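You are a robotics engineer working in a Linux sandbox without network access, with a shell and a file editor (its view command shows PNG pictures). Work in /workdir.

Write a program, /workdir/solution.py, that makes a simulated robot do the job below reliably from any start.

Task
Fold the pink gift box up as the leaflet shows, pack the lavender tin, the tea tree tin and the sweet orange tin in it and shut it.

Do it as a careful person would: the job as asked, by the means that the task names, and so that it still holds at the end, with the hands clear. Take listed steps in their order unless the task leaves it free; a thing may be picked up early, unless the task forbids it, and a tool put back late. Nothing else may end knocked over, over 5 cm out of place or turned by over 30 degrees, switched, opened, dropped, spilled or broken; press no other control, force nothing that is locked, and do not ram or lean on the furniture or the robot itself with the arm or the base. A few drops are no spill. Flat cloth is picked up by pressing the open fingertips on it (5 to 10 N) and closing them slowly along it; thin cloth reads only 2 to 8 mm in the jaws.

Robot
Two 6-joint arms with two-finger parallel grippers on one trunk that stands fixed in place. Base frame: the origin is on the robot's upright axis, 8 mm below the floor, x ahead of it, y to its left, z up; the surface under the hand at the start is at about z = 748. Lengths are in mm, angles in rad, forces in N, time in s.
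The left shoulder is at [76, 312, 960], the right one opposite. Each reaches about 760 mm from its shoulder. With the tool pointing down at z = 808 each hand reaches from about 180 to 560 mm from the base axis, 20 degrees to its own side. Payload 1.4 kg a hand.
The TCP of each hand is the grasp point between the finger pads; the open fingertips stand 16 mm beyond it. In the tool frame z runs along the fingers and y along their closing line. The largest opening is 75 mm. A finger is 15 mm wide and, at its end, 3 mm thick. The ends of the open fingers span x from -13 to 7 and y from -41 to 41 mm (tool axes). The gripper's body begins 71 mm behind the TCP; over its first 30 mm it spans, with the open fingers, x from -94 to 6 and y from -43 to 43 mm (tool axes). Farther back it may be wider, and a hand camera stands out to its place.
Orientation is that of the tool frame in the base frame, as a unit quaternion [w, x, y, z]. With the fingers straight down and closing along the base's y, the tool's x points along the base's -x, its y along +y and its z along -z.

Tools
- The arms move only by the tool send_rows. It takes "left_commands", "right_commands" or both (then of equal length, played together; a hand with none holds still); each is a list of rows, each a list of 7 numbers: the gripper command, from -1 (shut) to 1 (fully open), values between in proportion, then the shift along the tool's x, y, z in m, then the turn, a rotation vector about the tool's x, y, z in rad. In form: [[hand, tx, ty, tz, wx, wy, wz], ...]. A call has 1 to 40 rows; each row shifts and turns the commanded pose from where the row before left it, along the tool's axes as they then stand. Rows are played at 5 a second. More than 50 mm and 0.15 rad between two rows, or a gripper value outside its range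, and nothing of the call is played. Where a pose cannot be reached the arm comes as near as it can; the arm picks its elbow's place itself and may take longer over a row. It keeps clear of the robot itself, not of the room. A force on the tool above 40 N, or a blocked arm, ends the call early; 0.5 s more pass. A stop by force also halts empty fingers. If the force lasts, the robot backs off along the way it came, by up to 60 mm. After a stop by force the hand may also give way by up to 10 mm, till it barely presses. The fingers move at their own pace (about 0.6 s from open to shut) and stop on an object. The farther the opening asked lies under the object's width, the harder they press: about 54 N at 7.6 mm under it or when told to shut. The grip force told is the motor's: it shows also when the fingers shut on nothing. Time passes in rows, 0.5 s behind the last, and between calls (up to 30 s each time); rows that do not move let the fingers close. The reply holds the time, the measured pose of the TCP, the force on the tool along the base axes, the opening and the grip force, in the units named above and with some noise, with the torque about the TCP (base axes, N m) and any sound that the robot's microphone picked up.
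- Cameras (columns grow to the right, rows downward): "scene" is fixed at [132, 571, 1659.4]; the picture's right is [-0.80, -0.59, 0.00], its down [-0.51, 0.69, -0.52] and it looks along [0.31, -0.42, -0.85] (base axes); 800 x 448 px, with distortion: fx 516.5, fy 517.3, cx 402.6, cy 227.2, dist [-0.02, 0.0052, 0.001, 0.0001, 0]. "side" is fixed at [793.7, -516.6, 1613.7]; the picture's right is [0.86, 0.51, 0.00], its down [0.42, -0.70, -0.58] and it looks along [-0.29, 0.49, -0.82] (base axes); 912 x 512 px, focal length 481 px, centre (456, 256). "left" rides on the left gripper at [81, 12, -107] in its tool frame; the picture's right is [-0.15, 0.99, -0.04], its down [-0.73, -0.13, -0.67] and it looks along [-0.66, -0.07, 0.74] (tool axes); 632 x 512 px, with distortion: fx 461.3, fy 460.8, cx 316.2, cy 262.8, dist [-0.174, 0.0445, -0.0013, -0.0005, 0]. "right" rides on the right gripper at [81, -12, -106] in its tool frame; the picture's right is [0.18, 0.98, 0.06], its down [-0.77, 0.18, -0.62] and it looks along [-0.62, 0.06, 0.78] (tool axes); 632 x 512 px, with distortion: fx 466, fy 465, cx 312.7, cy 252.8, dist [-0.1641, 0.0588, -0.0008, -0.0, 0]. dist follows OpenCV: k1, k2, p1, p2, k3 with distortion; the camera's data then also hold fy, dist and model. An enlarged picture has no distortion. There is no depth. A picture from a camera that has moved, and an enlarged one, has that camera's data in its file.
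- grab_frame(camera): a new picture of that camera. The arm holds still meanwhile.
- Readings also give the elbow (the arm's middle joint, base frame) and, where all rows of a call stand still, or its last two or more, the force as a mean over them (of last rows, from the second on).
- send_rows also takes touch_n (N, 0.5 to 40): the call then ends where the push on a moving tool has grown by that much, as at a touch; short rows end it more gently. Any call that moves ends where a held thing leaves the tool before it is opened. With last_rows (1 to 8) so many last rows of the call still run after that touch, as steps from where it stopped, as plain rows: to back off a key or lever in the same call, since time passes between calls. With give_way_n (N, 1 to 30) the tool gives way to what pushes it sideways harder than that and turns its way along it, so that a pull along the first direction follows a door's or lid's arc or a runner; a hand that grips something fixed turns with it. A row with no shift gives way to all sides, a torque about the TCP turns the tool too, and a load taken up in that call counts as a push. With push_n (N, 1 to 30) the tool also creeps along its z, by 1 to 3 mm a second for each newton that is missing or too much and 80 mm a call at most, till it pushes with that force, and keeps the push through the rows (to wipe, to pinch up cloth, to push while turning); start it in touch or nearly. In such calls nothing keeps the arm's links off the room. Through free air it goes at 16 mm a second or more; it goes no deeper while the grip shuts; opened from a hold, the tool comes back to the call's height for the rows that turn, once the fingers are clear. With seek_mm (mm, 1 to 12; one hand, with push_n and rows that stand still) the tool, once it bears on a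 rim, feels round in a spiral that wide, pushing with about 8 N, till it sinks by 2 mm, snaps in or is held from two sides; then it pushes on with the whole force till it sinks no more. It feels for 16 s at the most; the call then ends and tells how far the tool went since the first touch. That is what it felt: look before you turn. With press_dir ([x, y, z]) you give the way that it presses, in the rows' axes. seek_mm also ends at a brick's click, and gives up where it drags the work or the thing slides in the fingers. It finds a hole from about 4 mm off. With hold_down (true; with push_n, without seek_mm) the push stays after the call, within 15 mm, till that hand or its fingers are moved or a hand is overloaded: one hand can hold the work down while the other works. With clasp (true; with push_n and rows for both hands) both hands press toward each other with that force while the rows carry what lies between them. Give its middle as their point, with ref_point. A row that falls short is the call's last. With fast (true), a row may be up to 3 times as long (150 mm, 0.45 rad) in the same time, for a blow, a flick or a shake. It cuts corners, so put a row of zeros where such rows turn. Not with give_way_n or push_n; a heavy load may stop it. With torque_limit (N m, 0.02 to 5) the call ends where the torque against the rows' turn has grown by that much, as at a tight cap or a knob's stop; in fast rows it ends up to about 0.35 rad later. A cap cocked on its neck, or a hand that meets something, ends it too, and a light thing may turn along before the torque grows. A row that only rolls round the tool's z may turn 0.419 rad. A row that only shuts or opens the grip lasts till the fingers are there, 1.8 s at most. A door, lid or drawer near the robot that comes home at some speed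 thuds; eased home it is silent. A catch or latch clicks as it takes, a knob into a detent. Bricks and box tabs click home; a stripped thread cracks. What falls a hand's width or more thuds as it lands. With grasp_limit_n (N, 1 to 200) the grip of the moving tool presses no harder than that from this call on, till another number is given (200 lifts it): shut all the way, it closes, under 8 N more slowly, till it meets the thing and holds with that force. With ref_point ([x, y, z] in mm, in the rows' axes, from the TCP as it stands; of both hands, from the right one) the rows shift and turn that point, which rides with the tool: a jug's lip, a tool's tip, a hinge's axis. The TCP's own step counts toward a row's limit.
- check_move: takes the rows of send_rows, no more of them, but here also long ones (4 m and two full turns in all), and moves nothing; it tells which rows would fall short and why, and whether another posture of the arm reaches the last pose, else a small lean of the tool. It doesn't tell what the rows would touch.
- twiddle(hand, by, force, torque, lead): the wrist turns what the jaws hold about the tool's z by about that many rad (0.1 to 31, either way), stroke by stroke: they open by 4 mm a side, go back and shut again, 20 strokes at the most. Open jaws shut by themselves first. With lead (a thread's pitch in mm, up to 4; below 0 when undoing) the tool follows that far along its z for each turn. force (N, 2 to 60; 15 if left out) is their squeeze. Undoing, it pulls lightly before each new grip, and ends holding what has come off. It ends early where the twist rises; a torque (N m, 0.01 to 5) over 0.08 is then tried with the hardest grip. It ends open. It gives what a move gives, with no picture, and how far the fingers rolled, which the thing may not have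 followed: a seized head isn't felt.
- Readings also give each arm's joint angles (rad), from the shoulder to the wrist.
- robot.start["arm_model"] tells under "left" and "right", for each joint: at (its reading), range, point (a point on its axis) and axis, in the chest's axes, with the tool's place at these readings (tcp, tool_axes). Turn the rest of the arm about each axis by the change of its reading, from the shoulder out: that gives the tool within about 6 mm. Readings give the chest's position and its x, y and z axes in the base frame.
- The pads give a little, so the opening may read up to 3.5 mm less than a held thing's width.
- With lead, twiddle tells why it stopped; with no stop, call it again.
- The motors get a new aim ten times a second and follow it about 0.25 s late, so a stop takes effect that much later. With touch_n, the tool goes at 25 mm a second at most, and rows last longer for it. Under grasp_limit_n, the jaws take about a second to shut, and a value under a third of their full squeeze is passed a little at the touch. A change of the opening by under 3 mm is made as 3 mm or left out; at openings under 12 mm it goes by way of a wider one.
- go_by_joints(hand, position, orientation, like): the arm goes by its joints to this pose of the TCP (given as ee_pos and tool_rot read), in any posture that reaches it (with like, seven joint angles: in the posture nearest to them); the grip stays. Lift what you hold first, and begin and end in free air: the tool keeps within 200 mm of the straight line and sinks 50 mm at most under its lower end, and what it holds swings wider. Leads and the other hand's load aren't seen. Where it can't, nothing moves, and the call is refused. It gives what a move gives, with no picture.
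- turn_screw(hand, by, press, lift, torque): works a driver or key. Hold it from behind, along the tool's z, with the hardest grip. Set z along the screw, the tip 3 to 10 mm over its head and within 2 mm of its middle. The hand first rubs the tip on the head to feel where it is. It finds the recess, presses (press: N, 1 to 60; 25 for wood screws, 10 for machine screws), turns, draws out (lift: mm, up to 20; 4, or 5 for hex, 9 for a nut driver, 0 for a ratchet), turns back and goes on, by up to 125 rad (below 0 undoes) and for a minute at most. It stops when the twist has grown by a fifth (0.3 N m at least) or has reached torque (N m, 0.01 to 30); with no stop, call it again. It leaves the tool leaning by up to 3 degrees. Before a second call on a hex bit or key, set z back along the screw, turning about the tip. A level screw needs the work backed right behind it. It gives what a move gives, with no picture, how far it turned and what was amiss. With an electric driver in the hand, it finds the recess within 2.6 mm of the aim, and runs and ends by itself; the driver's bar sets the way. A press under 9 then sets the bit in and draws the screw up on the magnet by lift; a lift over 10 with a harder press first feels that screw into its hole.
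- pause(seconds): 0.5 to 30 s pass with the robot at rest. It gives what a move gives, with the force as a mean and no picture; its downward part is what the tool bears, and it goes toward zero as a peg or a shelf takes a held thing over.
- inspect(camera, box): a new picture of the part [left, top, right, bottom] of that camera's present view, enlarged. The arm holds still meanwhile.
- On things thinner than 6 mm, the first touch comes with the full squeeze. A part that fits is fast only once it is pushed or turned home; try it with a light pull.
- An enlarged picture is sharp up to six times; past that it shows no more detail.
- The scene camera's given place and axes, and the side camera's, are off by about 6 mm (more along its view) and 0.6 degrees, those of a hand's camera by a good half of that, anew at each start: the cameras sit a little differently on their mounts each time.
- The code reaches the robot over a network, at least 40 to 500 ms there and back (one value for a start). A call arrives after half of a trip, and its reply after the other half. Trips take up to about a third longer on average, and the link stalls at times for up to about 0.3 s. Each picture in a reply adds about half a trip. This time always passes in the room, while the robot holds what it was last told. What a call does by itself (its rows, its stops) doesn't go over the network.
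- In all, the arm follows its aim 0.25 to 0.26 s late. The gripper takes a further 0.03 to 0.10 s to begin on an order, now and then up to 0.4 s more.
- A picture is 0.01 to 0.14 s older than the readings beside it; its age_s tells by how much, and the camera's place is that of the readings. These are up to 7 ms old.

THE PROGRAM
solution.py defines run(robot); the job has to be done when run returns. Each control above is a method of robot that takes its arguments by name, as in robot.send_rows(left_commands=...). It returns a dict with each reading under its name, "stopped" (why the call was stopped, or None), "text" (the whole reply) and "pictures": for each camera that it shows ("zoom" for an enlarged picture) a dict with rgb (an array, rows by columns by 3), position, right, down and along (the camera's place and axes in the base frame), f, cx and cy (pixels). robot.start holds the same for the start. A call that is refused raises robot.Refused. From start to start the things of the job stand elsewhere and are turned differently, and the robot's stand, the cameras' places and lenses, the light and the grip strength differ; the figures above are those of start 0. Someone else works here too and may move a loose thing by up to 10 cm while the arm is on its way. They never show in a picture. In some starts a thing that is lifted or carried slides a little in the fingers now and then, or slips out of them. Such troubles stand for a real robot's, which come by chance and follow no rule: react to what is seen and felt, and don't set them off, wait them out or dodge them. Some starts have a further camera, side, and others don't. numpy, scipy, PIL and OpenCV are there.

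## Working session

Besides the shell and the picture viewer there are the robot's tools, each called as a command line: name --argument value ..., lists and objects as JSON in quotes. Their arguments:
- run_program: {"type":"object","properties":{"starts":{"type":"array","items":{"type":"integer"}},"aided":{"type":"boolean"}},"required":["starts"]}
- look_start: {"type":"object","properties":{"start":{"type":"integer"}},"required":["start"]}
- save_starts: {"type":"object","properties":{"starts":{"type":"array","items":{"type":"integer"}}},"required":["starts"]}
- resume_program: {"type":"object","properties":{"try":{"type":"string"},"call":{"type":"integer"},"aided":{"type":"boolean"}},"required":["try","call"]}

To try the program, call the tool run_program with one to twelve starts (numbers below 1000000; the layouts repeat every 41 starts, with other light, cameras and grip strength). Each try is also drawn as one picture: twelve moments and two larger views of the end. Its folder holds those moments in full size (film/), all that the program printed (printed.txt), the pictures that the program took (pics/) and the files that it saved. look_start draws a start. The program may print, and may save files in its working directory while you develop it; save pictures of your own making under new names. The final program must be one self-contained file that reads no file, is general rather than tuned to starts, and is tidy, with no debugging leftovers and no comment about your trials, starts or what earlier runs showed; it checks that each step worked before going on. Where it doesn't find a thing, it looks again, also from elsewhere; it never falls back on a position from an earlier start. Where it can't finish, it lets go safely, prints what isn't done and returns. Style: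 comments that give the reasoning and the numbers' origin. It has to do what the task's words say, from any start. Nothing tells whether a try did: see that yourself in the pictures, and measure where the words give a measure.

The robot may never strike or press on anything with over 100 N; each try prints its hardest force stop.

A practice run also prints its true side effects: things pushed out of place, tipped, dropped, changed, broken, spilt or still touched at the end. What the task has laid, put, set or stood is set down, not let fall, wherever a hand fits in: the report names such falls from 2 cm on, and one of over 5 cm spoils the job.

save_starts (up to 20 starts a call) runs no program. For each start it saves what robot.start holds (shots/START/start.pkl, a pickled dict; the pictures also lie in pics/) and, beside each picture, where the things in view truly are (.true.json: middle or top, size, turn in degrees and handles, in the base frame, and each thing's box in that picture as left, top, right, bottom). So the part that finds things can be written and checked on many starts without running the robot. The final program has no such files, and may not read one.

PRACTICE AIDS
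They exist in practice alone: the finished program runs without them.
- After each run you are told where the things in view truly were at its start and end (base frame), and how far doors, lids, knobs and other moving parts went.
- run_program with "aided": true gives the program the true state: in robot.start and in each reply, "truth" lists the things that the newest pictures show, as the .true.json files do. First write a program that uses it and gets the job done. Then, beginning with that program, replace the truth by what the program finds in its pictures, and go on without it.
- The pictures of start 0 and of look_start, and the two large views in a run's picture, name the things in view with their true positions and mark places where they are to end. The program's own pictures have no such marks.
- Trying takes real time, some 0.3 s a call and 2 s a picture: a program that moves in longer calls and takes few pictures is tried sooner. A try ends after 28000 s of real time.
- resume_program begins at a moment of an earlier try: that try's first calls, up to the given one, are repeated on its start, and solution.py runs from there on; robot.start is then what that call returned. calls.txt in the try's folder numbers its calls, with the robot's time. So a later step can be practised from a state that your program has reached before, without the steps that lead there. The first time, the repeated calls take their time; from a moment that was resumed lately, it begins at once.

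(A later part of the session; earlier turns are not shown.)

View /workdir/pics/w.png

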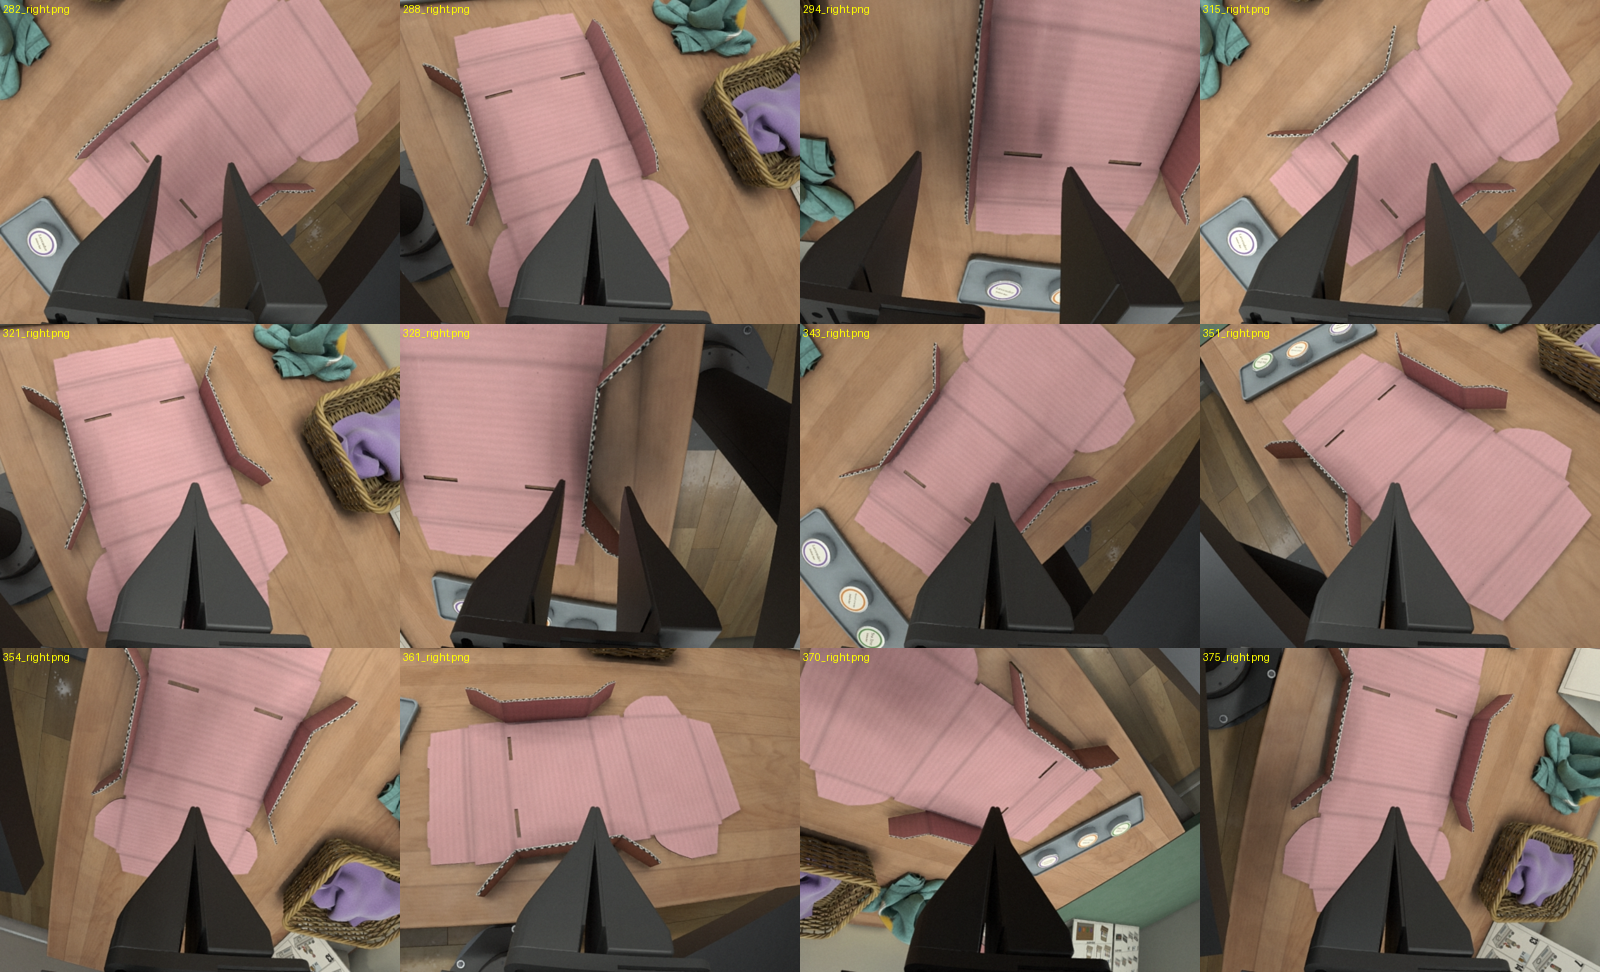

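```bash
cd /workdir && grep -n -i "ear" src/20_box.py src/30_world.py src/35_edges.py src/55_look.py src/60_fold.py | grep -v -i -E "near|clear|bear|learn|search|earl|appear|linear" | cut -c1-170; sed -n 1,112p src/55_look.py | cut -c1-140
```

```text
src/20_box.py:11:SIDE_X, WALL_Y, EAR_Y = 96.5, 61.6, 58.2
src/20_box.py:53:                 [(SIDE_X, -EAR_Y), (145, -EAR_Y), (145, EAR_Y), (SIDE_X, EAR_Y)]),
src/20_box.py:54:        "front ear": ("side", EAR_Y, (0, -1), [(100.2, -EAR_Y), (143.2, -EAR_Y), (143.2, -98.3),
src/20_box.py:56:        "back ear": ("side", EAR_Y, (0, 1), [(100.2, EAR_Y), (143.2, EAR_Y), (143.2, 93.4),
src/20_box.py:72:EARS = ["front ear+", "front ear-", "back ear+", "back ear-"]
src/35_edges.py:197:        angles = angles[(angles < rad(172)) & (angles > rad(-80 if "ear" in name else -4))]


# ---------------------------------------------------------------------------
# Looking
# ---------------------------------------------------------------------------

def box_places(view):
    """Where a picture's pink has the box's outline: the best x, y and yaw, and the best near the last yaw."""
    belief, cell, half = view.belief, 7, 46
    pink, valid = view.from_above(view.pink, cell)
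    if valid.sum() < 500:
        return []
    valid = valid.astype(np.float32)
    pink = np.clip(pink, *np.percentile(pink[valid > 0], [20, 97])).astype(np.float32) * valid
    ray, places = belief.box_pose()[0] - view.pose()[0], []
    forms = [panel_poses({**belief.angles(), **{name: rad(angle) for name, (angle, _) in outcome.items()}})
             for outcome in belief.outcomes or [{}]]
    for poses, yaw in itertools.product(forms, rad(np.arange(0, 360, 4))):
        shape = np.zeros((2 * half + 1,) * 2, np.float32)
        for name, (R, t) in poses.items():
            corners = (PANELS[name].outline @ R[:, :2].T + t) @ about(2, yaw).T
            corners = (corners - np.outer(corners[:, 2], ray / ray[2]))[:, 1::-1] / cell + half
            cv2.fillPoly(shape, [np.round(corners).astype(np.int32)], 1)
        # The correlation of the box's outline with pinkness, over the cells in view around it.
        around = cv2.dilate(shape, np.ones((9, 9)))
        inner, whole, inner_sum, whole_sum, squares = (
            cv2.filter2D(image, -1, kernel, borderType=cv2.BORDER_CONSTANT) for image, kernel in
            ((valid, shape), (valid + 1e-4, around), (pink, shape), (pink, around), (pink ** 2, around)))
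        spread = (inner - inner ** 2 / whole + 30) * (squares - whole_sum ** 2 / whole + 3)
        score = (inner_sum - inner * whole_sum / whole) / np.sqrt(np.maximum(spread, 1))
        if score.max() > 0.6:
            places.append((score.max(), *CORNER + cell * np.array(np.unravel_index(score.argmax(), score.shape)), yaw))
    near = [place for place in places if abs(wrap(place[3] - belief.place()[2])) < rad(45)]
    return [place[1:] for place in sorted({max(some) for some in (places, near) if some})]


def place_box(view, place):
    """Take the box to be there; a search gives its place only relative to the camera, whose own is uncertain."""
    belief = view.belief
    belief.reset(belief.at["box"][[0, 1, 3]], place, [200, 200, 1])
    (position, axes), index = view.pose(), np.r_[view.index, belief.at["box"]]
    aim, heading = (belief.box_pose()[0] - position) @ axes, belief.box_pose()[1][:, 0] @ axes

    def in_camera(x):
        (position, axes), (origin, turn) = view.pose(x), belief.box_pose(x)
        ray = axes @ aim
        miss = origin - position - ray * (origin - position)[2] / ray[2]
        return np.r_[miss[:2], axes @ heading @ turn[:, 1]]

    spread = np.multiply([5, 5, 0.04], 2 if belief.folded() else 1)     # folds blur the outline
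    belief.update(index, belief.jacobian(in_camera, belief.x, index), np.zeros(3), spread)


def find_box(*views):
    """Search whole pictures for the box, and note the place that shows best in all of them together."""
    belief, fits = views[0].belief, []
    before, outcomes, yaw = belief.snapshot(), belief.outcomes, belief.place()[2]
    for number, view in enumerate(views):
        for place in box_places(view):
            place_box(view, place)
            if recognise(views[number:] + views[:number]):
                score = sum(np.sum(edges_found(each, belief.x) - FOUND) for each in views)
                # Shut, it looks alike from both sides; it has hardly been turned round.
                fits.append((score + 40 * np.cos(place[2] - yaw), belief.snapshot()))
            belief.restore(before)
            belief.outcomes = outcomes
    return keep_best(belief, fits)


def glance(rig, arm):
    """Look at the box from where the hand is, just before that goes down to it."""
    belief, view = rig.belief, rig.view(arm.hand)
    before = belief.snapshot()
    agreed = fit_box(view)
    found = edges_found(view, belief.x)
    if len(found) > 40 and max(agreed, found.sum()) < 0.45 * len(found):
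        belief.restore(before)
        raise Failed("the box is not as it was")


def close_up(rig, target):
    """The fixed camera's enlarged picture of 200 mm around the target."""
    view = View(rig.belief, "scene", rig.robot.start["pictures"]["scene"])
    size = np.array(view.rgb.shape[1::-1])
    half = size * min(0.5, 200 * view.focal[1] / np.linalg.norm(target - view.position) / size[1])
    middle = np.clip(view.pixels(target), half, size - half)
    return rig.view("scene", [int(v) for v in np.r_[middle - half, middle + half]])


def look_at(rig, arm, target, distance, shun=()):
    """Take a picture of the target from above, or aslant in a posture unlike the shunned ones."""
    position, lens = arm.mount
    turns = orientations(110, 16, 0.75)
    axes, farther = np.tile(turns, (3, 1, 1)), np.repeat([0, 0.15, 0.35], len(turns))
    rays = axes @ lens @ unit([0, -0.18, 1])        # the fingers hide the picture's lower half
    tips = target - distance * (1 + farther[:, None]) * rays + axes @ (TIP - position)
    (q, _), (room, centres), other = arm.joints(tips, axes), leeway(arm, tips, axes), rig.other(arm)
    room = np.min([room, arm_gap(centres[:, 0], balls(other.chain, other.goal, other.grip)) - 20,
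                   tips[:, 2] - free_height(rig.belief)], axis=0)
    price = np.arccos(np.clip(-rays[:, 2], -1, 1)) + 0.1 * np.linalg.norm(q - arm.goal, axis=1)
    if len(shun):
        price = 5 * np.maximum(price, 0.9) - np.linalg.norm((q[:, None] - shun) * [1, 1, 1, 1, 1, 0.5], axis=2).min(1)
    rise(rig, arm)
    arm.grip = 0.0
    swing_to(rig, arm, q[np.argmax(worth(room) - 25 * price - 90 * farther)])
    return rig.view(arm.hand)


def sweep(rig):
    """Pictures of the table within reach, one after the other; the first four cover most of it."""
    for x, y in ((400, 80), (420, 320), (420, -200), (420, -420), (560, 160), (540, 400), (300, 200),
                 (560, -80), (300, -20), (340, 480), (540, -380), (320, -560)):
```

```bash
cd /workdir && grep -n -E "^def |^class |    def " src/35_edges.py src/30_world.py src/60_fold.py | cut -c1-110; grep -n -A42 "^def recognise" src/35_edges.py | cut -c1-140; cat dev/mk.sh
```

```text
src/35_edges.py:7:class Sketch:
src/35_edges.py:14:    def __init__(self, view, x):
src/35_edges.py:30:    def depth(self, points):
src/35_edges.py:38:    def seen(self, names):
src/35_edges.py:46:def normals_of(pixels, outside, along):
src/35_edges.py:52:def best_match(A, offsets, finest, tries, rng):
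src/35_edges.py:76:def align(view, index, outline, contrast, noise, least):
src/35_edges.py:119:def fall(image, grid):
src/35_edges.py:127:def fit_fingers(view, opening):
src/35_edges.py:136:    def outline(x):
src/35_edges.py:145:def fit_box(view, names=NAMES):
src/35_edges.py:149:    def outline(x):
src/35_edges.py:161:def edges_found(view, x, names=NAMES):
src/35_edges.py:171:def evidence(views, x, names=NAMES):
src/35_edges.py:180:def fit_folds(views):
src/35_edges.py:189:    def firm(skipped):
src/35_edges.py:212:def likeness(view):
src/35_edges.py:220:def misplaced(views):
src/35_edges.py:226:def recognise(views):
src/35_edges.py:241:def keep_best(belief, fits):
src/30_world.py:12:class Belief:
src/30_world.py:13:    def __init__(self, start):
src/30_world.py:16:        def add(key, sigma, value=0.0):
src/30_world.py:40:    def reset(self, index, value, sigma):
src/30_world.py:45:    def snapshot(self):
src/30_world.py:48:    def restore(self, snapshot):
src/30_world.py:51:    def loosen(self, index, sigma):
src/30_world.py:54:    def crease(self, name):
src/30_world.py:57:    def angles(self, x=None):
src/30_world.py:60:    def spreads(self):
src/30_world.py:63:    def expect(self, name, angle, degrees):
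src/30_world.py:67:    def assume(self, outcome):
src/30_world.py:72:    def doubt(self, names, degrees):
src/30_world.py:75:    def folded(self):
src/30_world.py:79:    def place(self):
src/30_world.py:83:    def put(self, place):
src/30_world.py:90:    def box_pose(self, x=None):
src/30_world.py:94:    def in_box(self, points):
src/30_world.py:98:    def table(self):
src/30_world.py:101:    def panel_pose(self, name, angles=None):
src/30_world.py:107:    def on_panel(self, name, points, angles=None):
src/30_world.py:111:    def card(self, names=NAMES, angles=None):
src/30_world.py:116:    def joint_error(self, hand, q, x):
src/30_world.py:124:    def stand(self, hand, x):
src/30_world.py:130:    def tool_pose(self, hand, q, x=None):
src/30_world.py:137:    def joints_for(self, hand, tip, R):
src/30_world.py:145:    def jacobian(self, function, x, index):
src/30_world.py:154:    def update(self, index, J, residual, sigma):
src/30_world.py:164:    def nudged(self, distance):
src/30_world.py:168:    def touched(self, hand, q, height):
src/30_world.py:170:        def above(x):
src/30_world.py:177:    def arm_index(self, hand):
src/30_world.py:186:class View:
src/30_world.py:189:    def __init__(self, belief, camera, picture, arm=None):
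src/30_world.py:210:    def mount(self, x):
src/30_world.py:214:    def pose(self, x=None):
src/30_world.py:223:    def pixels(self, points, pose=None):
src/30_world.py:235:    def inside(self, pixels, border=3):
src/30_world.py:239:    def shows(self, pixels, border=3):
src/30_world.py:244:    def hide(self, centres, radii):
src/30_world.py:250:    def from_above(self, image, cell, height=0.0):
src/30_world.py:261:def table_grid(cell, z):
src/30_world.py:266:def sample(image, pixels):
src/30_world.py:272:def pinkness(rgb):
src/60_fold.py:16:def sprung(angle):
src/60_fold.py:20:class Straddle:
src/60_fold.py:27:    def __init__(self, arm, name, along, roll, pitch=0.0):
src/60_fold.py:36:    def edge(self, angles=None):
src/60_fold.py:41:    def force(self, inward, down):
src/60_fold.py:44:    def pose(self, place, lean, aside=0.0):
src/60_fold.py:52:    def heeled(self, lean, opening):
src/60_fold.py:56:    def stroke(self, leans):
src/60_fold.py:67:    def room(self):
src/60_fold.py:80:def pry(rig, hand, angle, inward):
src/60_fold.py:114:def raise_panel(rig, name, angle, misses=0):
src/60_fold.py:134:def grid(xs, ys):
226:def recognise(views):
227-    """Fit each outcome that the last step may have had and keep the best, if that shows well enough."""
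228-    belief, fits = views[0].belief, []
229-    before = belief.snapshot()
230-    for number, outcome in enumerate(belief.outcomes or [{}]):
231-        belief.assume(outcome)
232-        if fit_folds(views) > FOUND:
233-            # An outcome that the fit has taken far out of its own range only mimics the likeliest one.
234-            mimics = any(0 < 4 * spread < abs(np.degrees(belief.angles()[name]) - angle)
235-                         for name, (angle, spread) in outcome.items())
236-            fits.append((sum(map(likeness, views)) + (-60 * mimics if number else 10), belief.snapshot()))
237-        belief.restore(before)
238-    return keep_best(belief, fits)
239-
240-
241-def keep_best(belief, fits):
242-    """Settle on the best of these pairs of a score and a snapshot, if there is any."""
243-    if fits:
244-        D("evidence", [round(fit[0]) for fit in fits])  # DEV
245-        belief.restore(max(fits, key=lambda fit: fit[0])[1])
246-        belief.outcomes = []
247-    return bool(fits)
#!/bin/bash
# dev/mk.sh EXPERIMENT [RUN CALL]: builds solution.py = src + devtools + experiment
cd /workdir; (cat src/*.py dev/devtools.py; sed "s/RUN/$2/; s/CALL/$3/" dev/$1.py) > solution.py; python3 -m py_compile solution.py
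```

```bash
cd /workdir && sed -n 143,225p src/35_edges.py | cut -c1-140; sed -n 8,19p src/60_fold.py; sed -n 78,132p src/60_fold.py | cut -c1-140; sed -n 63,78p src/30_world.py; grep -n "^FOUND\|^LOOSE" src/*.py; cat dev/full.py
```

```text
def fit_box(view, names=NAMES):
    """Correct the belief by these panels' edges; returns how many edge points agree."""
    belief = view.belief

    def outline(x):
        sketch = Sketch(view, x)
        return *sketch.lines, lambda: sketch.seen(names) & view.shows(sketch.lines[0], -30)

    noise = 1.0 if max(belief.angles().values()) < 0.1 else 3.0    # px; folded edges are less true
    belief.reset(belief.at["shake"], 0, [0.4] * 3 + [0.0012] * 3)
    agreement = align(view, np.r_[view.index, belief.at["box"], belief.at["creases"]], outline,
                      lambda grid: fall(view.pink, grid) / 0.06 * view.shows(grid), noise, 25)
    belief.reset(belief.at["shake"], 0, 0)
    return agreement.sum()


def edges_found(view, x, names=NAMES):
    """For each edge point that the view should show at the state x, whether it does: 0 to 1."""
    sketch = Sketch(view, x)
    lines = sketch.lines[:, sketch.seen(names) & view.shows(sketch.lines[0])]
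    if not lines.size:
        return np.zeros(0)
    pink = sample(view.pink, lines[0, :, None] + normals_of(*lines)[:, None] * np.arange(-3, 4)[:, None])
    return np.clip((pink[:, :3] - pink[:, 4:]).max(1) / 0.08 - 0.5, 0, 1)


def evidence(views, x, names=NAMES):
    """Edges that show speak for the state x, and those that are missing against it."""
    return sum(np.sum(edges_found(view, x, names) - 0.35) for view in views)


LOOSE = rad(4.5)
FOUND = 0.6             # the box is where it is believed to be if this share of its edges shows


def fit_folds(views):
    """Correct the belief where some creases are too uncertain for their edges to be simply matched.

    Those are searched one by one, from the floor outward. Returns the share of edges found.
    """
    belief = views[0].belief
    expected, spread = belief.angles(), belief.spreads()
    loose = [name for name in CREASES if spread[name] > LOOSE]

    def firm(skipped):
        return [name for name in NAMES if not any(name in carried(other) for other in skipped)]

    for view in views:
        fit_box(view, firm(loose))
    x, sure = belief.x.copy(), {}
    for turn, name in enumerate(loose * 2):
        angles = expected[name] + np.arange(-3 * spread[name], 3 * spread[name], rad(2))
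        angles = angles[(angles < rad(172)) & (angles > rad(-80 if "ear" in name else -4))]
        scores = -((angles - expected[name]) / spread[name]) ** 2 / 2
        for number, x[belief.crease(name)] in enumerate(angles):
            scores[number] += evidence(views, x, firm(loose[turn + 1:]))
        best = x[belief.crease(name)] = angles[scores.argmax()]
        sure[name] = np.abs(angles[scores > scores.max() - 4] - best).max() < rad(12)
    for name in loose:
        belief.reset(belief.crease(name), x[belief.crease(name)], rad(4) if sure[name] else spread[name])
    names = firm([name for name in loose if not sure[name]])
    for view in views if loose else ():
        fit_box(view, names)
    found = np.concatenate([edges_found(view, belief.x, names) for view in views])
    return found.sum() / (len(found) + 10)


def likeness(view):
    """How well the belief explains a view: nearly all its edges should show, and all its card be pink."""
    pixels = view.pixels(view.belief.card())
    pink = sample(cv2.dilate(view.pink, np.ones((5, 5))), pixels[None])[0, view.shows(pixels)]
    stray = np.sum(pink < np.median(pink) - 0.15) if len(pink) else 0
    return np.sum(edges_found(view, view.belief.x) - 0.75) - stray


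def misplaced(views):
    """The panels that are well in view but do not show where they are believed to be."""
    found = {name: np.concatenate([edges_found(view, view.belief.x, [name]) for view in views]) for name in CREASES}
    return [name for name in CREASES if len(found[name]) > 40 and found[name].mean() < 0.4]


# ---------------------------------------------------------------------------

PRESS = 24.0            # N; with a friction of 0.5, finger and table then each bear 12 N sideways
HEEL = 28.0             # mm off the open hand's middle; a push there leaves an eighth to the outer finger
LEVEL = rad(-2)         # the lean at which one open finger is on the card, the other on the table
LEAN = rad(40)          # leaning farther, the inner fingertip digs into the card


def sprung(angle):
    return 0.64 * (angle - rad(12))




def pry(rig, hand, angle, inward):
    """Raise a panel's edge: no finger fits under flat card, so friction has to lift it.

    The inner finger presses the neighbouring panel down, the outer one squeezes the cut edge,
    and the hand tips inward. It pushes `inward` so that the inner finger's friction holds the blank still.
    """
    arm = hand.arm
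    tip, axes = hand.stroke([])[0]
    sink(rig, arm, tip + 12 * Z, axes)
    land(rig, arm, tip, axes)
    miss = arm.pose()[0] - tip
    poses = [(tip + miss, axes) for tip, axes in hand.stroke(np.linspace(LEVEL, LEAN, 9))[1:]]
    arm.bearing = -HEEL * hand.outer
    rig.move(arm, [arm.goal] * 3, np.outer([0.5, 0.75, 1], -PRESS * Z))
    arm.grip = min(hand.heel * np.sin(angle) / np.sin(angle - LEAN + LEVEL), 38)
    rig.move(arm, arm.line(poses[:1] * 4), hand.force(inward, PRESS), grasp_limit_n=13)
    arm.bearing = -42 * hand.outer          # beyond the inner finger, to lift with the outer one
    rig.move(arm, arm.line(poses[1:], 10), hand.force(inward, PRESS - 2))
    rig.wait(5)                             # a crease takes its set within seconds
    S(rig, "dwell")  # DEV
    # Open and come upright about the inner fingertip, which would drag the card if it moved.
    openings = np.r_[np.linspace(arm.opening, FULL_OPENING, 5)[1:], [FULL_OPENING] * 5]
    leans = np.r_[[LEAN] * 3, np.linspace(LEAN, rad(8), 6)]
    miss = arm.pose()[0] - hand.heeled(LEAN, arm.opening)[0]
    tips, axes = zip(*map(hand.heeled, leans, openings))
    arm.bearing = -33 * hand.outer
    rig.move(arm, arm.joints(tips + miss, axes)[0], np.outer([15] + [10] * 6 + [5, 0], -Z), openings)
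    arm.bearing = 0.0


# Where along each crease its panel has a straight edge to squeeze.
PRY_SPOTS = {"side": (0, -20, 20), "inner": (20, -20), "wing": (180, 172, 190), "flap": (0, -30, 30)}


def raise_panel(rig, name, angle, misses=0):
    """One stroke towards folding a panel over to that angle; from flat it gets to about 60 degrees."""
    belief = rig.belief
    hands = [Straddle(*choice) for choice in itertools.product(
        rig.arms.values(), [name], PRY_SPOTS[name.strip("+-")], (1, -1), rad([0, -10, 10]))]
    scores = [worth(hand.room()) - 30 * abs(hand.upright[2, 0])
              - 0.08 * np.linalg.norm(np.abs(hand.origin) - np.abs(hands[0].origin)) for hand in hands]
    yield max(scores)
    hand = hands[np.argmax(scores)]
    park(rig, rig.other(hand.arm))
    come_over(rig, hand.arm, *hand.stroke([])[0], FULL_OPENING)
    glance(rig, hand.arm)
    belief.doubt(carried(name), 20)
    belief.doubt(["front", "top"] if name == "inner" else [], 3)
    pry(rig, hand, angle, (5.5, 4.3, 6.7)[misses % 3])      # the arm's level force is only known to 1 or 2 N
    belief.expect(name, min(sprung(angle), 2.5 * belief.angles()[name] + rad(25)), 25)
    belief.nudged(5.0)
    rise(rig, hand.arm)

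    def expect(self, name, angle, degrees):
        """A crease should now stand at this angle, give or take so many degrees."""
        self.reset(self.crease(name), angle, rad(degrees))

    def assume(self, outcome):
        """An outcome gives creases' angles and their spreads, in degrees."""
        for name, (angle, spread) in outcome.items():
            self.expect(name, rad(angle), spread)

    def doubt(self, names, degrees):
        self.loosen([self.crease(name) for name in names], rad(degrees))

    def folded(self):
        """The creases that are no longer flat."""
        return [name for name, angle in self.angles().items() if abs(angle) > rad(6)]

src/35_edges.py:176:LOOSE = rad(4.5)
src/35_edges.py:177:FOUND = 0.6             # the box is where it is believed to be if this share of its edges shows
```

```bash
cd /workdir && cat dev/devtools.py | cut -c1-200 | head -70; wc dev/full.py; cat dev/off.py | head -30 | cut -c1-200
```

```text
# ---- dev only ----
import pickle, time, traceback, sys
from PIL import Image
np.set_printoptions(precision=1,suppress=True,linewidth=220)
_out=open('log.txt','w'); _det=open('detail.txt','w')
def D(*a): print(*a,file=_det,flush=True)
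def P(*a): print(*a,file=_out,flush=True); D(*a)
class _V:
    f=open('views.pkl','wb')
    def append(s,d):
        d['view']['rgb']=cv2.imencode('.png',d['view']['rgb'],[cv2.IMWRITE_PNG_COMPRESSION,1])[1]; d['view']['hidden']=cv2.imencode('.png',d['view']['hidden'])[1]; pickle.dump(d,s.f); s.f.flush()
TRUTH={}; VIEWS=_V(); MOVES=[]; QUIET={'swing_to','rise','park'}
SHORT={'right side':'side+','left side':'side-','right front ear':'front ear+','left front ear':'front ear-','right back ear':'back ear+','left back ear':'back ear-','front wall':'front','wall top':'t
class Spy:
    def __init__(s,robot):
        s._r=robot; s.start=robot.start; s.Refused=robot.Refused; s.n=0; s.t=0; s.fresh=set(); s.note(robot.start)
    def note(s,r):
        if 'truth' in r: s.fresh=set()
        for t in r.get('truth',[]):
            k=SHORT.get(t['name'][14:],t['name']); TRUTH[k]=t; s.fresh.add(k)
        s.t=r.get('time_s',s.t); s.last=r
    def __getattr__(s,k):
        def f(**kw):
            s.n+=1
            try: r=getattr(s._r,k)(**kw)
            except s.Refused as e: P('   REFUSED',s.n,k,str(e)[:200]); raise
            s.note(r)
            if k not in('send_rows','go_by_joints','pause') and 'heard' in r.get('text',''): P('   !!',s.n,k,'HEARD',r['text'][r['text'].index('heard'):][:40])
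            if k in('send_rows','go_by_joints','pause'):
                ex=[l for l in r['text'].split('\n') if not l.startswith(('left_','right_','chest','time','right joints','left joints','stops so far'))]
                if ex: P('   !!',s.n,' | '.join(ex)[:160])
            return r
        return f
def true_box(fresh=None):
    b=TRUTH['pink gift box']; c=np.array(b['centre'],float); yaw=rad(b['yaw'])
    ks=[k for k in CREASES if k in TRUTH and (fresh is None or k in fresh) and k in('side+','side-','front','back','lid','flap','inner','top')]
    if len(ks)>2 and not b.get('tilt'):
        ps=panel_poses(tangles()); A=np.array([np.zeros(3)]+[ps[k][0]@PANELS[k].pivot+ps[k][1] for k in ks])@[1,1j,0]; B=np.array([c]+[TRUTH[k]['pivot'] for k in ks])@[1,1j,0]
        y=np.angle(np.sum((B-B.mean())*np.conj(A-A.mean()))); yaw+=np.clip(wrap(y-yaw),-.009,.009); m=B.mean()-A.mean()*np.exp(1j*yaw); c[:2]+=np.clip([m.real-c[0],m.imag-c[1]],-.5,.5)
    return np.r_[c,yaw]
def tangles(): return {k:rad(TRUTH[k]['now']) for k in CREASES if k in TRUTH}
def short(k): return k.replace('front ear','fe').replace('back ear','be').replace('side','s').replace('wing','w')
_last={}
def tstate(rig,full=False):
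    if 'pink gift box' not in TRUTH: return ''
    b=TRUTH['pink gift box']
    now={'box':f"{[int(v) for v in b['centre']]},{b['yaw']%360:.0f},t{b.get('tilt')}",**{short(k):f"{TRUTH[k]['now']+0:.0f}".replace('-0','0') for k in CREASES if k in TRUTH}}
    out=' '.join(f'{k}={v}' for k,v in now.items() if (v!='0' if full else _last.get(k,'0')!=v)); _last.update(now); return out
def inbox(rig,p):
    o,R=rig.belief.box_pose(); return (p-o)@R
def S(rig,name): D(f'{rig.robot.n} {rig.robot.t:.0f}s ==',name,tstate(rig,True))
def fmt(v): return ','.join(f'{a:.0f}' if abs(a)>9.9 else f'{a:.1f}' for a in v)
_play=Rig.play; PEAK={}
def play(rig,moves,*args,**kw):
    f=sys._getframe(1)
    while f.f_code.co_name in('move','shove','travel'): f=f.f_back
    try: _play(rig,moves,*args,**kw)
    finally:
        MOVES.extend((rig.robot.n,f.f_code.co_name,a.hand,a.goal,a.q,a.heading,a.force,a.command) for a in moves)
        a=list(moves)[0]; ts=tstate(rig); B=rig.belief.box_pose()[1]
        for k,v in tangles().items(): PEAK[k]=max(PEAK.get(k,-9),v)
        if ts or f.f_code.co_name not in QUIET: D(rig.robot.n,f.f_code.co_name.replace('experiment',''),a.hand[0],fmt(inbox(rig,a.pose()[0])),'err',fmt((a.pose()[0]-a.pose(a.goal)[0])@B),'F',fmt(a.for
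Rig.play=play
_view=Rig.view; KEEP=True
def view(rig,camera,box=None):
    v=_view(rig,camera,box); d=dict(vars(v)); d.pop('belief'); d.pop('smooth'); d.pop('pink')
    if KEEP: VIEWS.append(dict(view=d,n=rig.robot.n,who=sys._getframe(1).f_code.co_name,x=rig.belief.x.copy(),P=rig.belief.P.copy(),truth=dict(TRUTH),fresh=set(rig.robot.fresh),q={h:a.q for h,a in rig
    return v
1 0 1 dev/full.py
import sys,glob; sys.path.insert(0,'/workdir/dev')
import util,pickle,time
from PIL import Image
exec(''.join(open(f).read() for f in sorted(glob.glob('/workdir/src/*.py'))))
np.set_printoptions(precision=2,suppress=True,linewidth=200)
class Fake:
    Refused=Exception
    def __init__(s,n): s.start=util.start(n)
def offrig(n,box=True):
    rig=Rig(Fake(n))
    if box:
        t=util.truth(n)['pink gift box']; rig.belief.reset(rig.belief.at['box'],np.r_[t['centre'],rad(t['yaw'])],[.4,.4,.4,.006])
    return rig
def cprig(path):
    st=pickle.load(open(path,'rb')); f=Fake(0); f.start=st['start']; rig=Rig(f)
    vars(rig.belief).update(st['belief']); vars(rig).update(st['rig']); rig.truth=st['truth']
    if st.get('clutter'):
        c=rig.belief.clutter=Clutter.__new__(Clutter); vars(c).update(st['clutter']); c.belief=rig.belief
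    for h,a in rig.arms.items(): vars(a).update(st['arms'][h])
    return rig
def iterviews(run,lo=0,hi=99999):
    p=f'/workdir/runs/{run}/'; start=pickle.load(open(p+'start.pkl','rb')); f=open(p+'views.pkl','rb')
    while True:
        try: d=pickle.load(f)
        except EOFError: break
        if d['n']>hi: break
        if lo<=d['n']:
            for k in('rgb','hidden'): d['view'][k]=cv2.imdecode(d['view'][k],-1)
            b=Belief(start); b.x,b.P=d['x'].copy(),d['P'].copy(); v=View.__new__(View); vars(v).update(d['view']); v.belief=b
            v.smooth=cv2.GaussianBlur(v.rgb.astype(np.float32),(0,0),0.8); v.d=d; v.pink=pinkness(v.smooth); yield v
```

```bash
cd /workdir && tail -12 dev/devtools.py | cut -c1-220; echo 'STAGES[3:]=[]' > dev/first3.py && dev/mk.sh first3 && tail -1 solution.py
```

```text
    P('END',rig.robot.n,compare(rig,True)); pickle.dump(START,open('start.pkl','wb')); pickle.dump(MOVES,open('moves.pkl','wb'))
SPLIT=0
_follow=follow
def follow(rig,way,**kw):
    if not SPLIT: return _follow(rig,way,**kw)
    for i in range(0,len(way.tips),SPLIT): _follow(rig,way[i:i+SPLIT],**kw)
_follow_both=follow_both
def follow_both(rig,*ways):
    if not SPLIT: return _follow_both(rig,*ways)
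    for i in range(0,len(ways[0].tips),SPLIT):
        _follow_both(rig,*[w[i:i+SPLIT] for w in ways]); B=rig.belief.box_pose()[1]
        for w in ways[1:]: a=w.arm; D('    ',a.hand[0],fmt(inbox(rig,a.pose()[0])),'err',fmt((a.pose()[0]-a.pose(a.goal)[0])@B),'F',fmt(a.force@B))
STAGES[3:]=[]
```

run_program --starts '[1089,1096]' --aided true

```text
start 1089: the program ran to its end; ended at 1007 s after 473 calls; force stops 0; side effects: none; picture: runs/118_start1089/film.png
truly, at the start (base frame, mm): pink gift box middle [398.0, -241.0, 740.0], turned 158.0 degrees; lavender tin middle [535.0, -17.0, 752.0], turned 134.0 degrees; pink gift box inside top [398.0, -243.0, 741.0], turned 158.0 degrees; tea tree tin middle [403.0, 82.0, 752.0], turned 103.0 degrees; sweet orange tin middle [454.0, 26.0, 752.0], turned 103.0 degrees; pink gift box right back ear middle [255.0, -276.0, 740.0], turned to 0.0 degrees (shut 90.0, open 0.0); pink gift box right side middle [286.0, -197.0, 740.0], turned to 0.0 degrees (shut 90.0, open 0.0); pink gift box back wall middle [366.0, -321.0, 740.0], turned to -0.0 degrees (shut 90.0, open 0.0); pink gift box right lid wing middle [234.0, -358.0, 740.0], turned to 0.0 degrees (shut 90.0, open 0.0); pink gift box right front ear middle [319.0, -116.0, 740.0], turned to -0.0 degrees (shut 90.0, open 0.0); pink gift box lid middle [336.0, -396.0, 740.0], turned to -0.0 degrees (shut 90.0, open 0.0); pink gift box front wall middle [430.0, -162.0, 740.0], turned to -0.0 degrees (shut 90.0, open 0.0); pink gift box wall top middle [440.0, -136.0, 740.0], turned to -0.0 degrees (shut 90.0, open 0.0); tin tray middle [467.0, 33.0, 744.0], turned -119.0 degrees; pink gift box inner wall middle [450.0, -111.0, 740.0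], turned to -0.0 degrees (shut 90.0, open 0.0); pink gift box left back ear middle [478.0, -365.0, 740.0], turned to 0.0 degrees (shut 90.0, open 0.0)
truly, at the end (base frame, mm): pink gift box middle [392.0, -234.0, 740.0], turned 171.0 degrees; lavender tin middle [535.0, -17.0, 752.0], turned 134.0 degrees; pink gift box inside top [392.0, -236.0, 742.0], turned 171.0 degrees; tea tree tin middle [403.0, 82.0, 752.0], turned 103.0 degrees; sweet orange tin middle [454.0, 26.0, 752.0], turned 103.0 degrees; pink gift box right back ear middle [273.0, -299.0, 764.0], turned to -22.7 degrees (shut 90.0, open 0.0); pink gift box right lid wing middle [257.0, -384.0, 740.0], turned to 0.0 degrees (shut 90.0, open 0.0); pink gift box lid middle [366.0, -398.0, 740.0], turned to 0.0 degrees (shut 90.0, open 0.0); pink gift box lid flap middle [353.0, -473.0, 740.0], turned to -0.0 degrees (shut 90.0, open 0.0); pink gift box back wall middle [378.0, -319.0, 740.0], turned to -0.0 degrees (shut 90.0, open 0.0); pink gift box right side middle [296.0, -219.0, 764.0], turned to 88.3 degrees (shut 90.0, open 0.0); pink gift box left back ear middle [485.0, -333.0, 764.0], turned to -22.8 degrees (shut 90.0, open 0.0); pink gift box left lid wing middle [473.0, -419.0, 740.0], turned to 0.1 degrees (shut 90.0, open 0.0); pink gift box left side middle [488.0, -250.0, 764.0], turned to 89.9 degrees (shut 90.0, open 0.0); pink gift box right front ear middle [299.0, -133.0, 764.0], turned to -22.5 degrees (shut 90.0, open 0.0); pink gift box front wall middle [406.0, -150.0, 740.0], turned to 0.0 degrees (shut 90.0, open 0.0)
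truly, parts that move: pink gift box right back ear turns from 90 (shut) to 0 (open) degrees: 0 at the start, -52.9 to 0.9 on the way, -22.7 at the end; pink gift box right side turns from 90 (shut) to 0 (open) degrees: 0 at the start, 0 to 154.8 on the way, 88.3 at the end; pink gift box back wall turns from 90 (shut) to 0 (open) degrees: -0 at the start, -0 to 0.1 on the way, -0 at the end; pink gift box right lid wing turns from 90 (shut) to 0 (open) degrees: 0 at the start, 0 to 0 on the way, 0 at the end; pink gift box right front ear turns from 90 (shut) to 0 (open) degrees: -0 at the start, -52.5 to 0.9 on the way, -22.5 at the end; pink gift box lid turns from 90 (shut) to 0 (open) degrees: -0 at the start, -0 to -0 on the way, 0 at the end; pink gift box front wall turns from 90 (shut) to 0 (open) degrees: -0 at the start, -0 to 0.2 on the way, 0 at the end; pink gift box wall top turns from 90 (shut) to 0 (open) degrees: -0 at the start, -0 to -0 on the way, -0 at the end
Backing off: the box does not look as it should
Backing off: the box does not look as it should
Backing off: the box does not look as it should
Backing off: the box does not look as it should

start 1096: the program ran to its end; ended at 1859 s after 1097 calls; force stops 0; side effects: none; picture: runs/118_start1096/film.png
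truly, at the start (base frame, mm): pink gift box middle [514.0, 38.0, 747.0], turned -155.0 degrees; lavender tin middle [613.0, 450.0, 759.0], turned 21.0 degrees; pink gift box inside top [515.0, 36.0, 748.0], turned -155.0 degrees; tea tree tin middle [558.0, 360.0, 759.0], turned 95.0 degrees; sweet orange tin middle [488.0, 320.0, 759.0], turned -29.0 degrees; pink gift box right side middle [405.0, -14.0, 747.0], turned to 0.0 degrees (shut 90.0, open 0.0); pink gift box right front ear middle [368.0, 65.0, 747.0], turned to -0.0 degrees (shut 90.0, open 0.0); pink gift box right back ear middle [442.0, -91.0, 747.0], turned to 0.0 degrees (shut 90.0, open 0.0); pink gift box right lid wing middle [487.0, -162.0, 747.0], turned to 0.0 degrees (shut 90.0, open 0.0); pink gift box front wall middle [478.0, 115.0, 747.0], turned to -0.0 degrees (shut 90.0, open 0.0); pink gift box wall top middle [466.0, 140.0, 747.0], turned to -0.0 degrees (shut 90.0, open 0.0); pink gift box inner wall middle [455.0, 164.0, 747.0], turned to -0.0 degrees (shut 90.0, open 0.0); pink gift box back wall middle [551.0, -40.0, 747.0], turned to -0.0 degrees (shut 90.0, open 0.0); pink gift box lid middle [585.0, -113.0, 747.0], turned to -0.0 degrees (shut 90.0, open 0.0); tin tray middle [566.0, 383.0, 751.0], turned 127.0 degrees; pink gift box left side middle [624.0, 89.0, 747.0], turned to 0.0 degrees (shut 90.0, open 0.0)
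truly, at the end (base frame, mm): pink gift box middle [441.0, -72.0, 747.0], turned -169.0 degrees; lavender tin middle [613.0, 450.0, 759.0], turned 21.0 degrees; pink gift box inside top [441.0, -74.0, 748.0], turned -169.0 degrees; tea tree tin middle [558.0, 360.0, 759.0], turned 95.0 degrees; sweet orange tin middle [488.0, 320.0, 759.0], turned -29.0 degrees; pink gift box right lid wing middle [366.0, -259.0, 747.0], turned to 0.0 degrees (shut 90.0, open 0.0); pink gift box right back ear middle [350.0, -174.0, 771.0], turned to -26.3 degrees (shut 90.0, open 0.0); pink gift box lid flap middle [487.0, -310.0, 747.0], turned to -0.0 degrees (shut 90.0, open 0.0); pink gift box lid middle [473.0, -236.0, 747.0], turned to 0.0 degrees (shut 90.0, open 0.0); tin tray middle [566.0, 383.0, 751.0], turned 127.0 degrees; pink gift box back wall middle [457.0, -157.0, 747.0], turned to -0.0 degrees (shut 90.0, open 0.0); pink gift box right side middle [346.0, -91.0, 771.0], turned to 89.5 degrees (shut 90.0, open 0.0); pink gift box left lid wing middle [581.0, -218.0, 747.0], turned to 0.1 degrees (shut 90.0, open 0.0); pink gift box inner wall middle [414.0, 65.0, 747.0], turned to -0.0 degrees (shut 90.0, open 0.0); pink gift box wall top middle [420.0, 39.0, 747.0], turned to -0.0 degrees (shut 90.0, open 0.0); pink gift box right front ear middle [317.0, -10.0, 771.0], turned to -26.1 degrees (shut 90.0, open 0.0)
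truly, parts that move: pink gift box right side turns from 90 (shut) to 0 (open) degrees: 0 at the start, 0 to 156.6 on the way, 89.5 at the end; pink gift box right front ear turns from 90 (shut) to 0 (open) degrees: -0 at the start, -55.7 to -0 on the way, -26.1 at the end; pink gift box right back ear turns from 90 (shut) to 0 (open) degrees: 0 at the start, -56 to 0 on the way, -26.3 at the end; pink gift box right lid wing turns from 90 (shut) to 0 (open) degrees: 0 at the start, 0 to 0 on the way, 0 at the end; pink gift box front wall turns from 90 (shut) to 0 (open) degrees: -0 at the start, -0 to 0.1 on the way, 0.1 at the end; pink gift box wall top turns from 90 (shut) to 0 (open) degrees: -0 at the start, -0 to -0 on the way, -0 at the end; pink gift box inner wall turns from 90 (shut) to 0 (open) degrees: -0 at the start, -0 to -0 on the way, -0 at the end; pink gift box back wall turns from 90 (shut) to 0 (open) degrees: -0 at the start, -0 to -0 on the way, -0 at the end
Backing off: the left hand cannot reach along its way
Backing off: the left hand cannot reach along its way
Backing off: the left hand cannot reach along its way
Backing off: the left hand cannot reach along its way
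Backing off: the side- does not stay up
Backing off: the right hand cannot reach along its way
Backing off: the hands have no room for that
Backing off: the right hand cannot reach along its way
Backing off: the right hand cannot reach along its way
Backing off: the right hand cannot reach along its way
Backing off: the right hand cannot reach along its way
Backing off: the right hand cannot reach along its way
Backing off: the hands have no room for that
Backing off: the right hand cannot reach along its way
Backing off: the hands have no room for that
Backing off: the side- does not stay up
Backing off: the right hand cannot reach along its way
Backing off: the hands have no room for that
Backing off: the hands have no room for that
Backing off: the right hand cannot reach along its way
Backing off: the right hand cannot reach along its way
Backing off: the right hand cannot reach along its way
Backing off: the right hand cannot reach along its way
Backing off: the right hand cannot reach along its way
Backing off: the right hand cannot reach along its way
Backing off: the right hand cannot reach along its way
Backing off: the side- does not stay up
```

```bash
cd /workdir && cp dev/final_115.py solution.py; cut -c1-230 runs/118_start1089/log.txt | head -40; echo; cut -c1-200 runs/118_start1096/log.txt | head -42
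```

```text
## 64 106s survey done (78s real) at 396,-242,158 e(-2,-1,-1,0) tea 401,82,760 e(-2.1,0.2,8.3) swe 452,26,762 e(-2.2,-0.1,9.8) lav 534,-15,758 e(-1.0,1.9,5.6)
65 RAISE_PANEL s+ 163 0 score 20
  94 148s obs[9] at 413,-247,158 e(10,-4,0,0) s+=29/28^57
95 RAISE_PANEL s+ 163 0 score 20
  126 203s obs[9] at 414,-247,158 e(11,-5,-1,-1) s+=82^129
127 RAISE_PANEL s+ 173 0 score 19
  176 290s obs[27] at 415,-246,158 e(12,-4,-1,-1) s+=90^145 fe+=-22 be+=-23
177 RAISE_PANEL s- 163 0 score 15
  215 356s obs[18] at 409,-243,158 e(12,-4,-1,-1) s-=22/25^54
216 RAISE_PANEL s- 163 0 score 18
  245 402s obs[9] at 410,-243,158 e(14,-5,-1,-1) s-=81^120
246 RAISE_PANEL s- 173 0 score 20
  277 456s obs[9] at 409,-243,157 e(14,-4,-1,-1) s-=91^144 fe-=-23 be-=-23
## 277 456s fold_sides done (313s real)
278 CARRY 405,-240,170 () score 24
  334 616s obs[41] at 405,-240,170 e(13,-6,-1,-1)
TROUBLE the box does not look as it should ['attempt', 'make_room', 'observe', 'observe']
  375 741s obs[37] at 405,-240,170 e(13,-6,-1,-1)
TROUBLE the box does not look as it should ['work', 'f', 'fold_ears', 'attempt', 'attempt', 'observe', 'observe']
  422 870s obs[43] at 405,-240,170 e(13,-6,-1,-1)
TROUBLE the box does not look as it should ['work', 'observe', 'observe']
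  469 1002s obs[43] at 405,-240,170 e(13,-6,-1,-1)
TROUBLE the box does not look as it should ['work', 'observe', 'observe']
UNDONE ['folding the ears in']
END 473 at 405,-240,170 e(13,-6,-1,-1) s+=90 s-=91 fe+=-23 fe-=-23 be+=-23 be-=-23

## 76 150s survey done (103s real) at 509,39,206 e(-5,2,1,0) tea 554,365,773 e(-4.0,5.2,14) swe 484,326,772 e(-4.0,5.5,13) lav 609,456,773 e(-4.2,6.0,14)
77 DRAG 435,-15,206 score 22
  100 187s obs[6] at 459,-1,205 e(-4,2,2,0)
100 DRAG 435,-15,205 score 22
  123 219s obs[4] at 443,-13,205 e(-4,0,2,0)
123 RAISE_PANEL s- 163 0 score 9
TROUBLE the left hand cannot reach along its way ['attempt', 'perform', 'perform', 'spy', 'raise_panel', 'pry', 'sink', 'line']
  145 259s obs[11] at 443,-11,205 e(-4,1,1,0)
146 RAISE_PANEL s- 163 1 score 8
  190 347s obs[20] at 443,-12,205 e(-4,0,0,0) be-=-4/0
191 RAISE_PANEL s- 163 2 score 8
TROUBLE the left hand cannot reach along its way ['attempt', 'perform', 'perform', 'spy', 'raise_panel', 'pry', 'sink', 'line']
  213 387s obs[11] at 444,-11,205 e(-3,1,1,0) be-=0
214 RAISE_PANEL s- 163 3 score 5
  258 475s obs[20] at 443,-13,205 e(-3,0,0,0) be-=8/0
259 RAISE_PANEL s- 163 4 score 5
TROUBLE the left hand cannot reach along its way ['attempt', 'perform', 'perform', 'spy', 'raise_panel', 'pry', 'sink', 'line']
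  281 515s obs[11] at 444,-12,205 e(-2,0,0,0) be-=0
282 RAISE_PANEL s- 163 5 score 4
  317 582s obs[11] at 442,-13,205 e(-3,0,0,0)
318 RAISE_PANEL s- 163 6 score 10
  353 650s obs[11] at 443,-13,205 e(-2,0,1,0)
354 RAISE_PANEL s- 163 7 score 10
  398 737s obs[20] at 443,-14,205 e(-1,-1,1,0) be-=8/0
399 RAISE_PANEL s- 163 8 score 7
TROUBLE the left hand cannot reach along its way ['attempt', 'perform', 'perform', 'spy', 'raise_panel', 'pry', 'sink', 'line']
  421 778s obs[11] at 443,-13,205 e(-2,0,1,0) be-=0
422 RAISE_PANEL s- 163 9 score 7
  457 845s obs[11] at 443,-13,205 e(-2,0,1,0)
TROUBLE the side- does not stay up ['work', 'f', 'fold_sides', 'fold_up']
  467 856s obs[4] at 443,-14,205 e(-1,-1,1,0)
468 RAISE_PANEL s+ 163 0 score 12
  503 921s obs[11] at 450,-11,205 e(-2,0,-1,0) s+=21^55
504 RAISE_PANEL s+ 163 0 score 12
  539 988s obs[11] at 450,-10,205 e(-1,-1,-2,0) s+=79^96
540 RAISE_PANEL s+ 173 0 score 13
  575 1056s obs[11] at 450,-11,204 e(-1,-1,-3,0) s+=90^147 fe+=-26 be+=-26
576 CARRY 435,-75,190 () score 24
  603 1105s obs[8] at 439,-75,191 e(-2,-2,-4,-1)
603 RAISE_PANEL s- 163 0 score -21
TROUBLE the right hand cannot reach along its way ['attempt', 'perform', 'perform', 'spy', 'raise_panel', 'pry', 'sink', 'line']
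  625 1137s obs[9] at 440,-74,190 e(-1,-2,-4,0)
```

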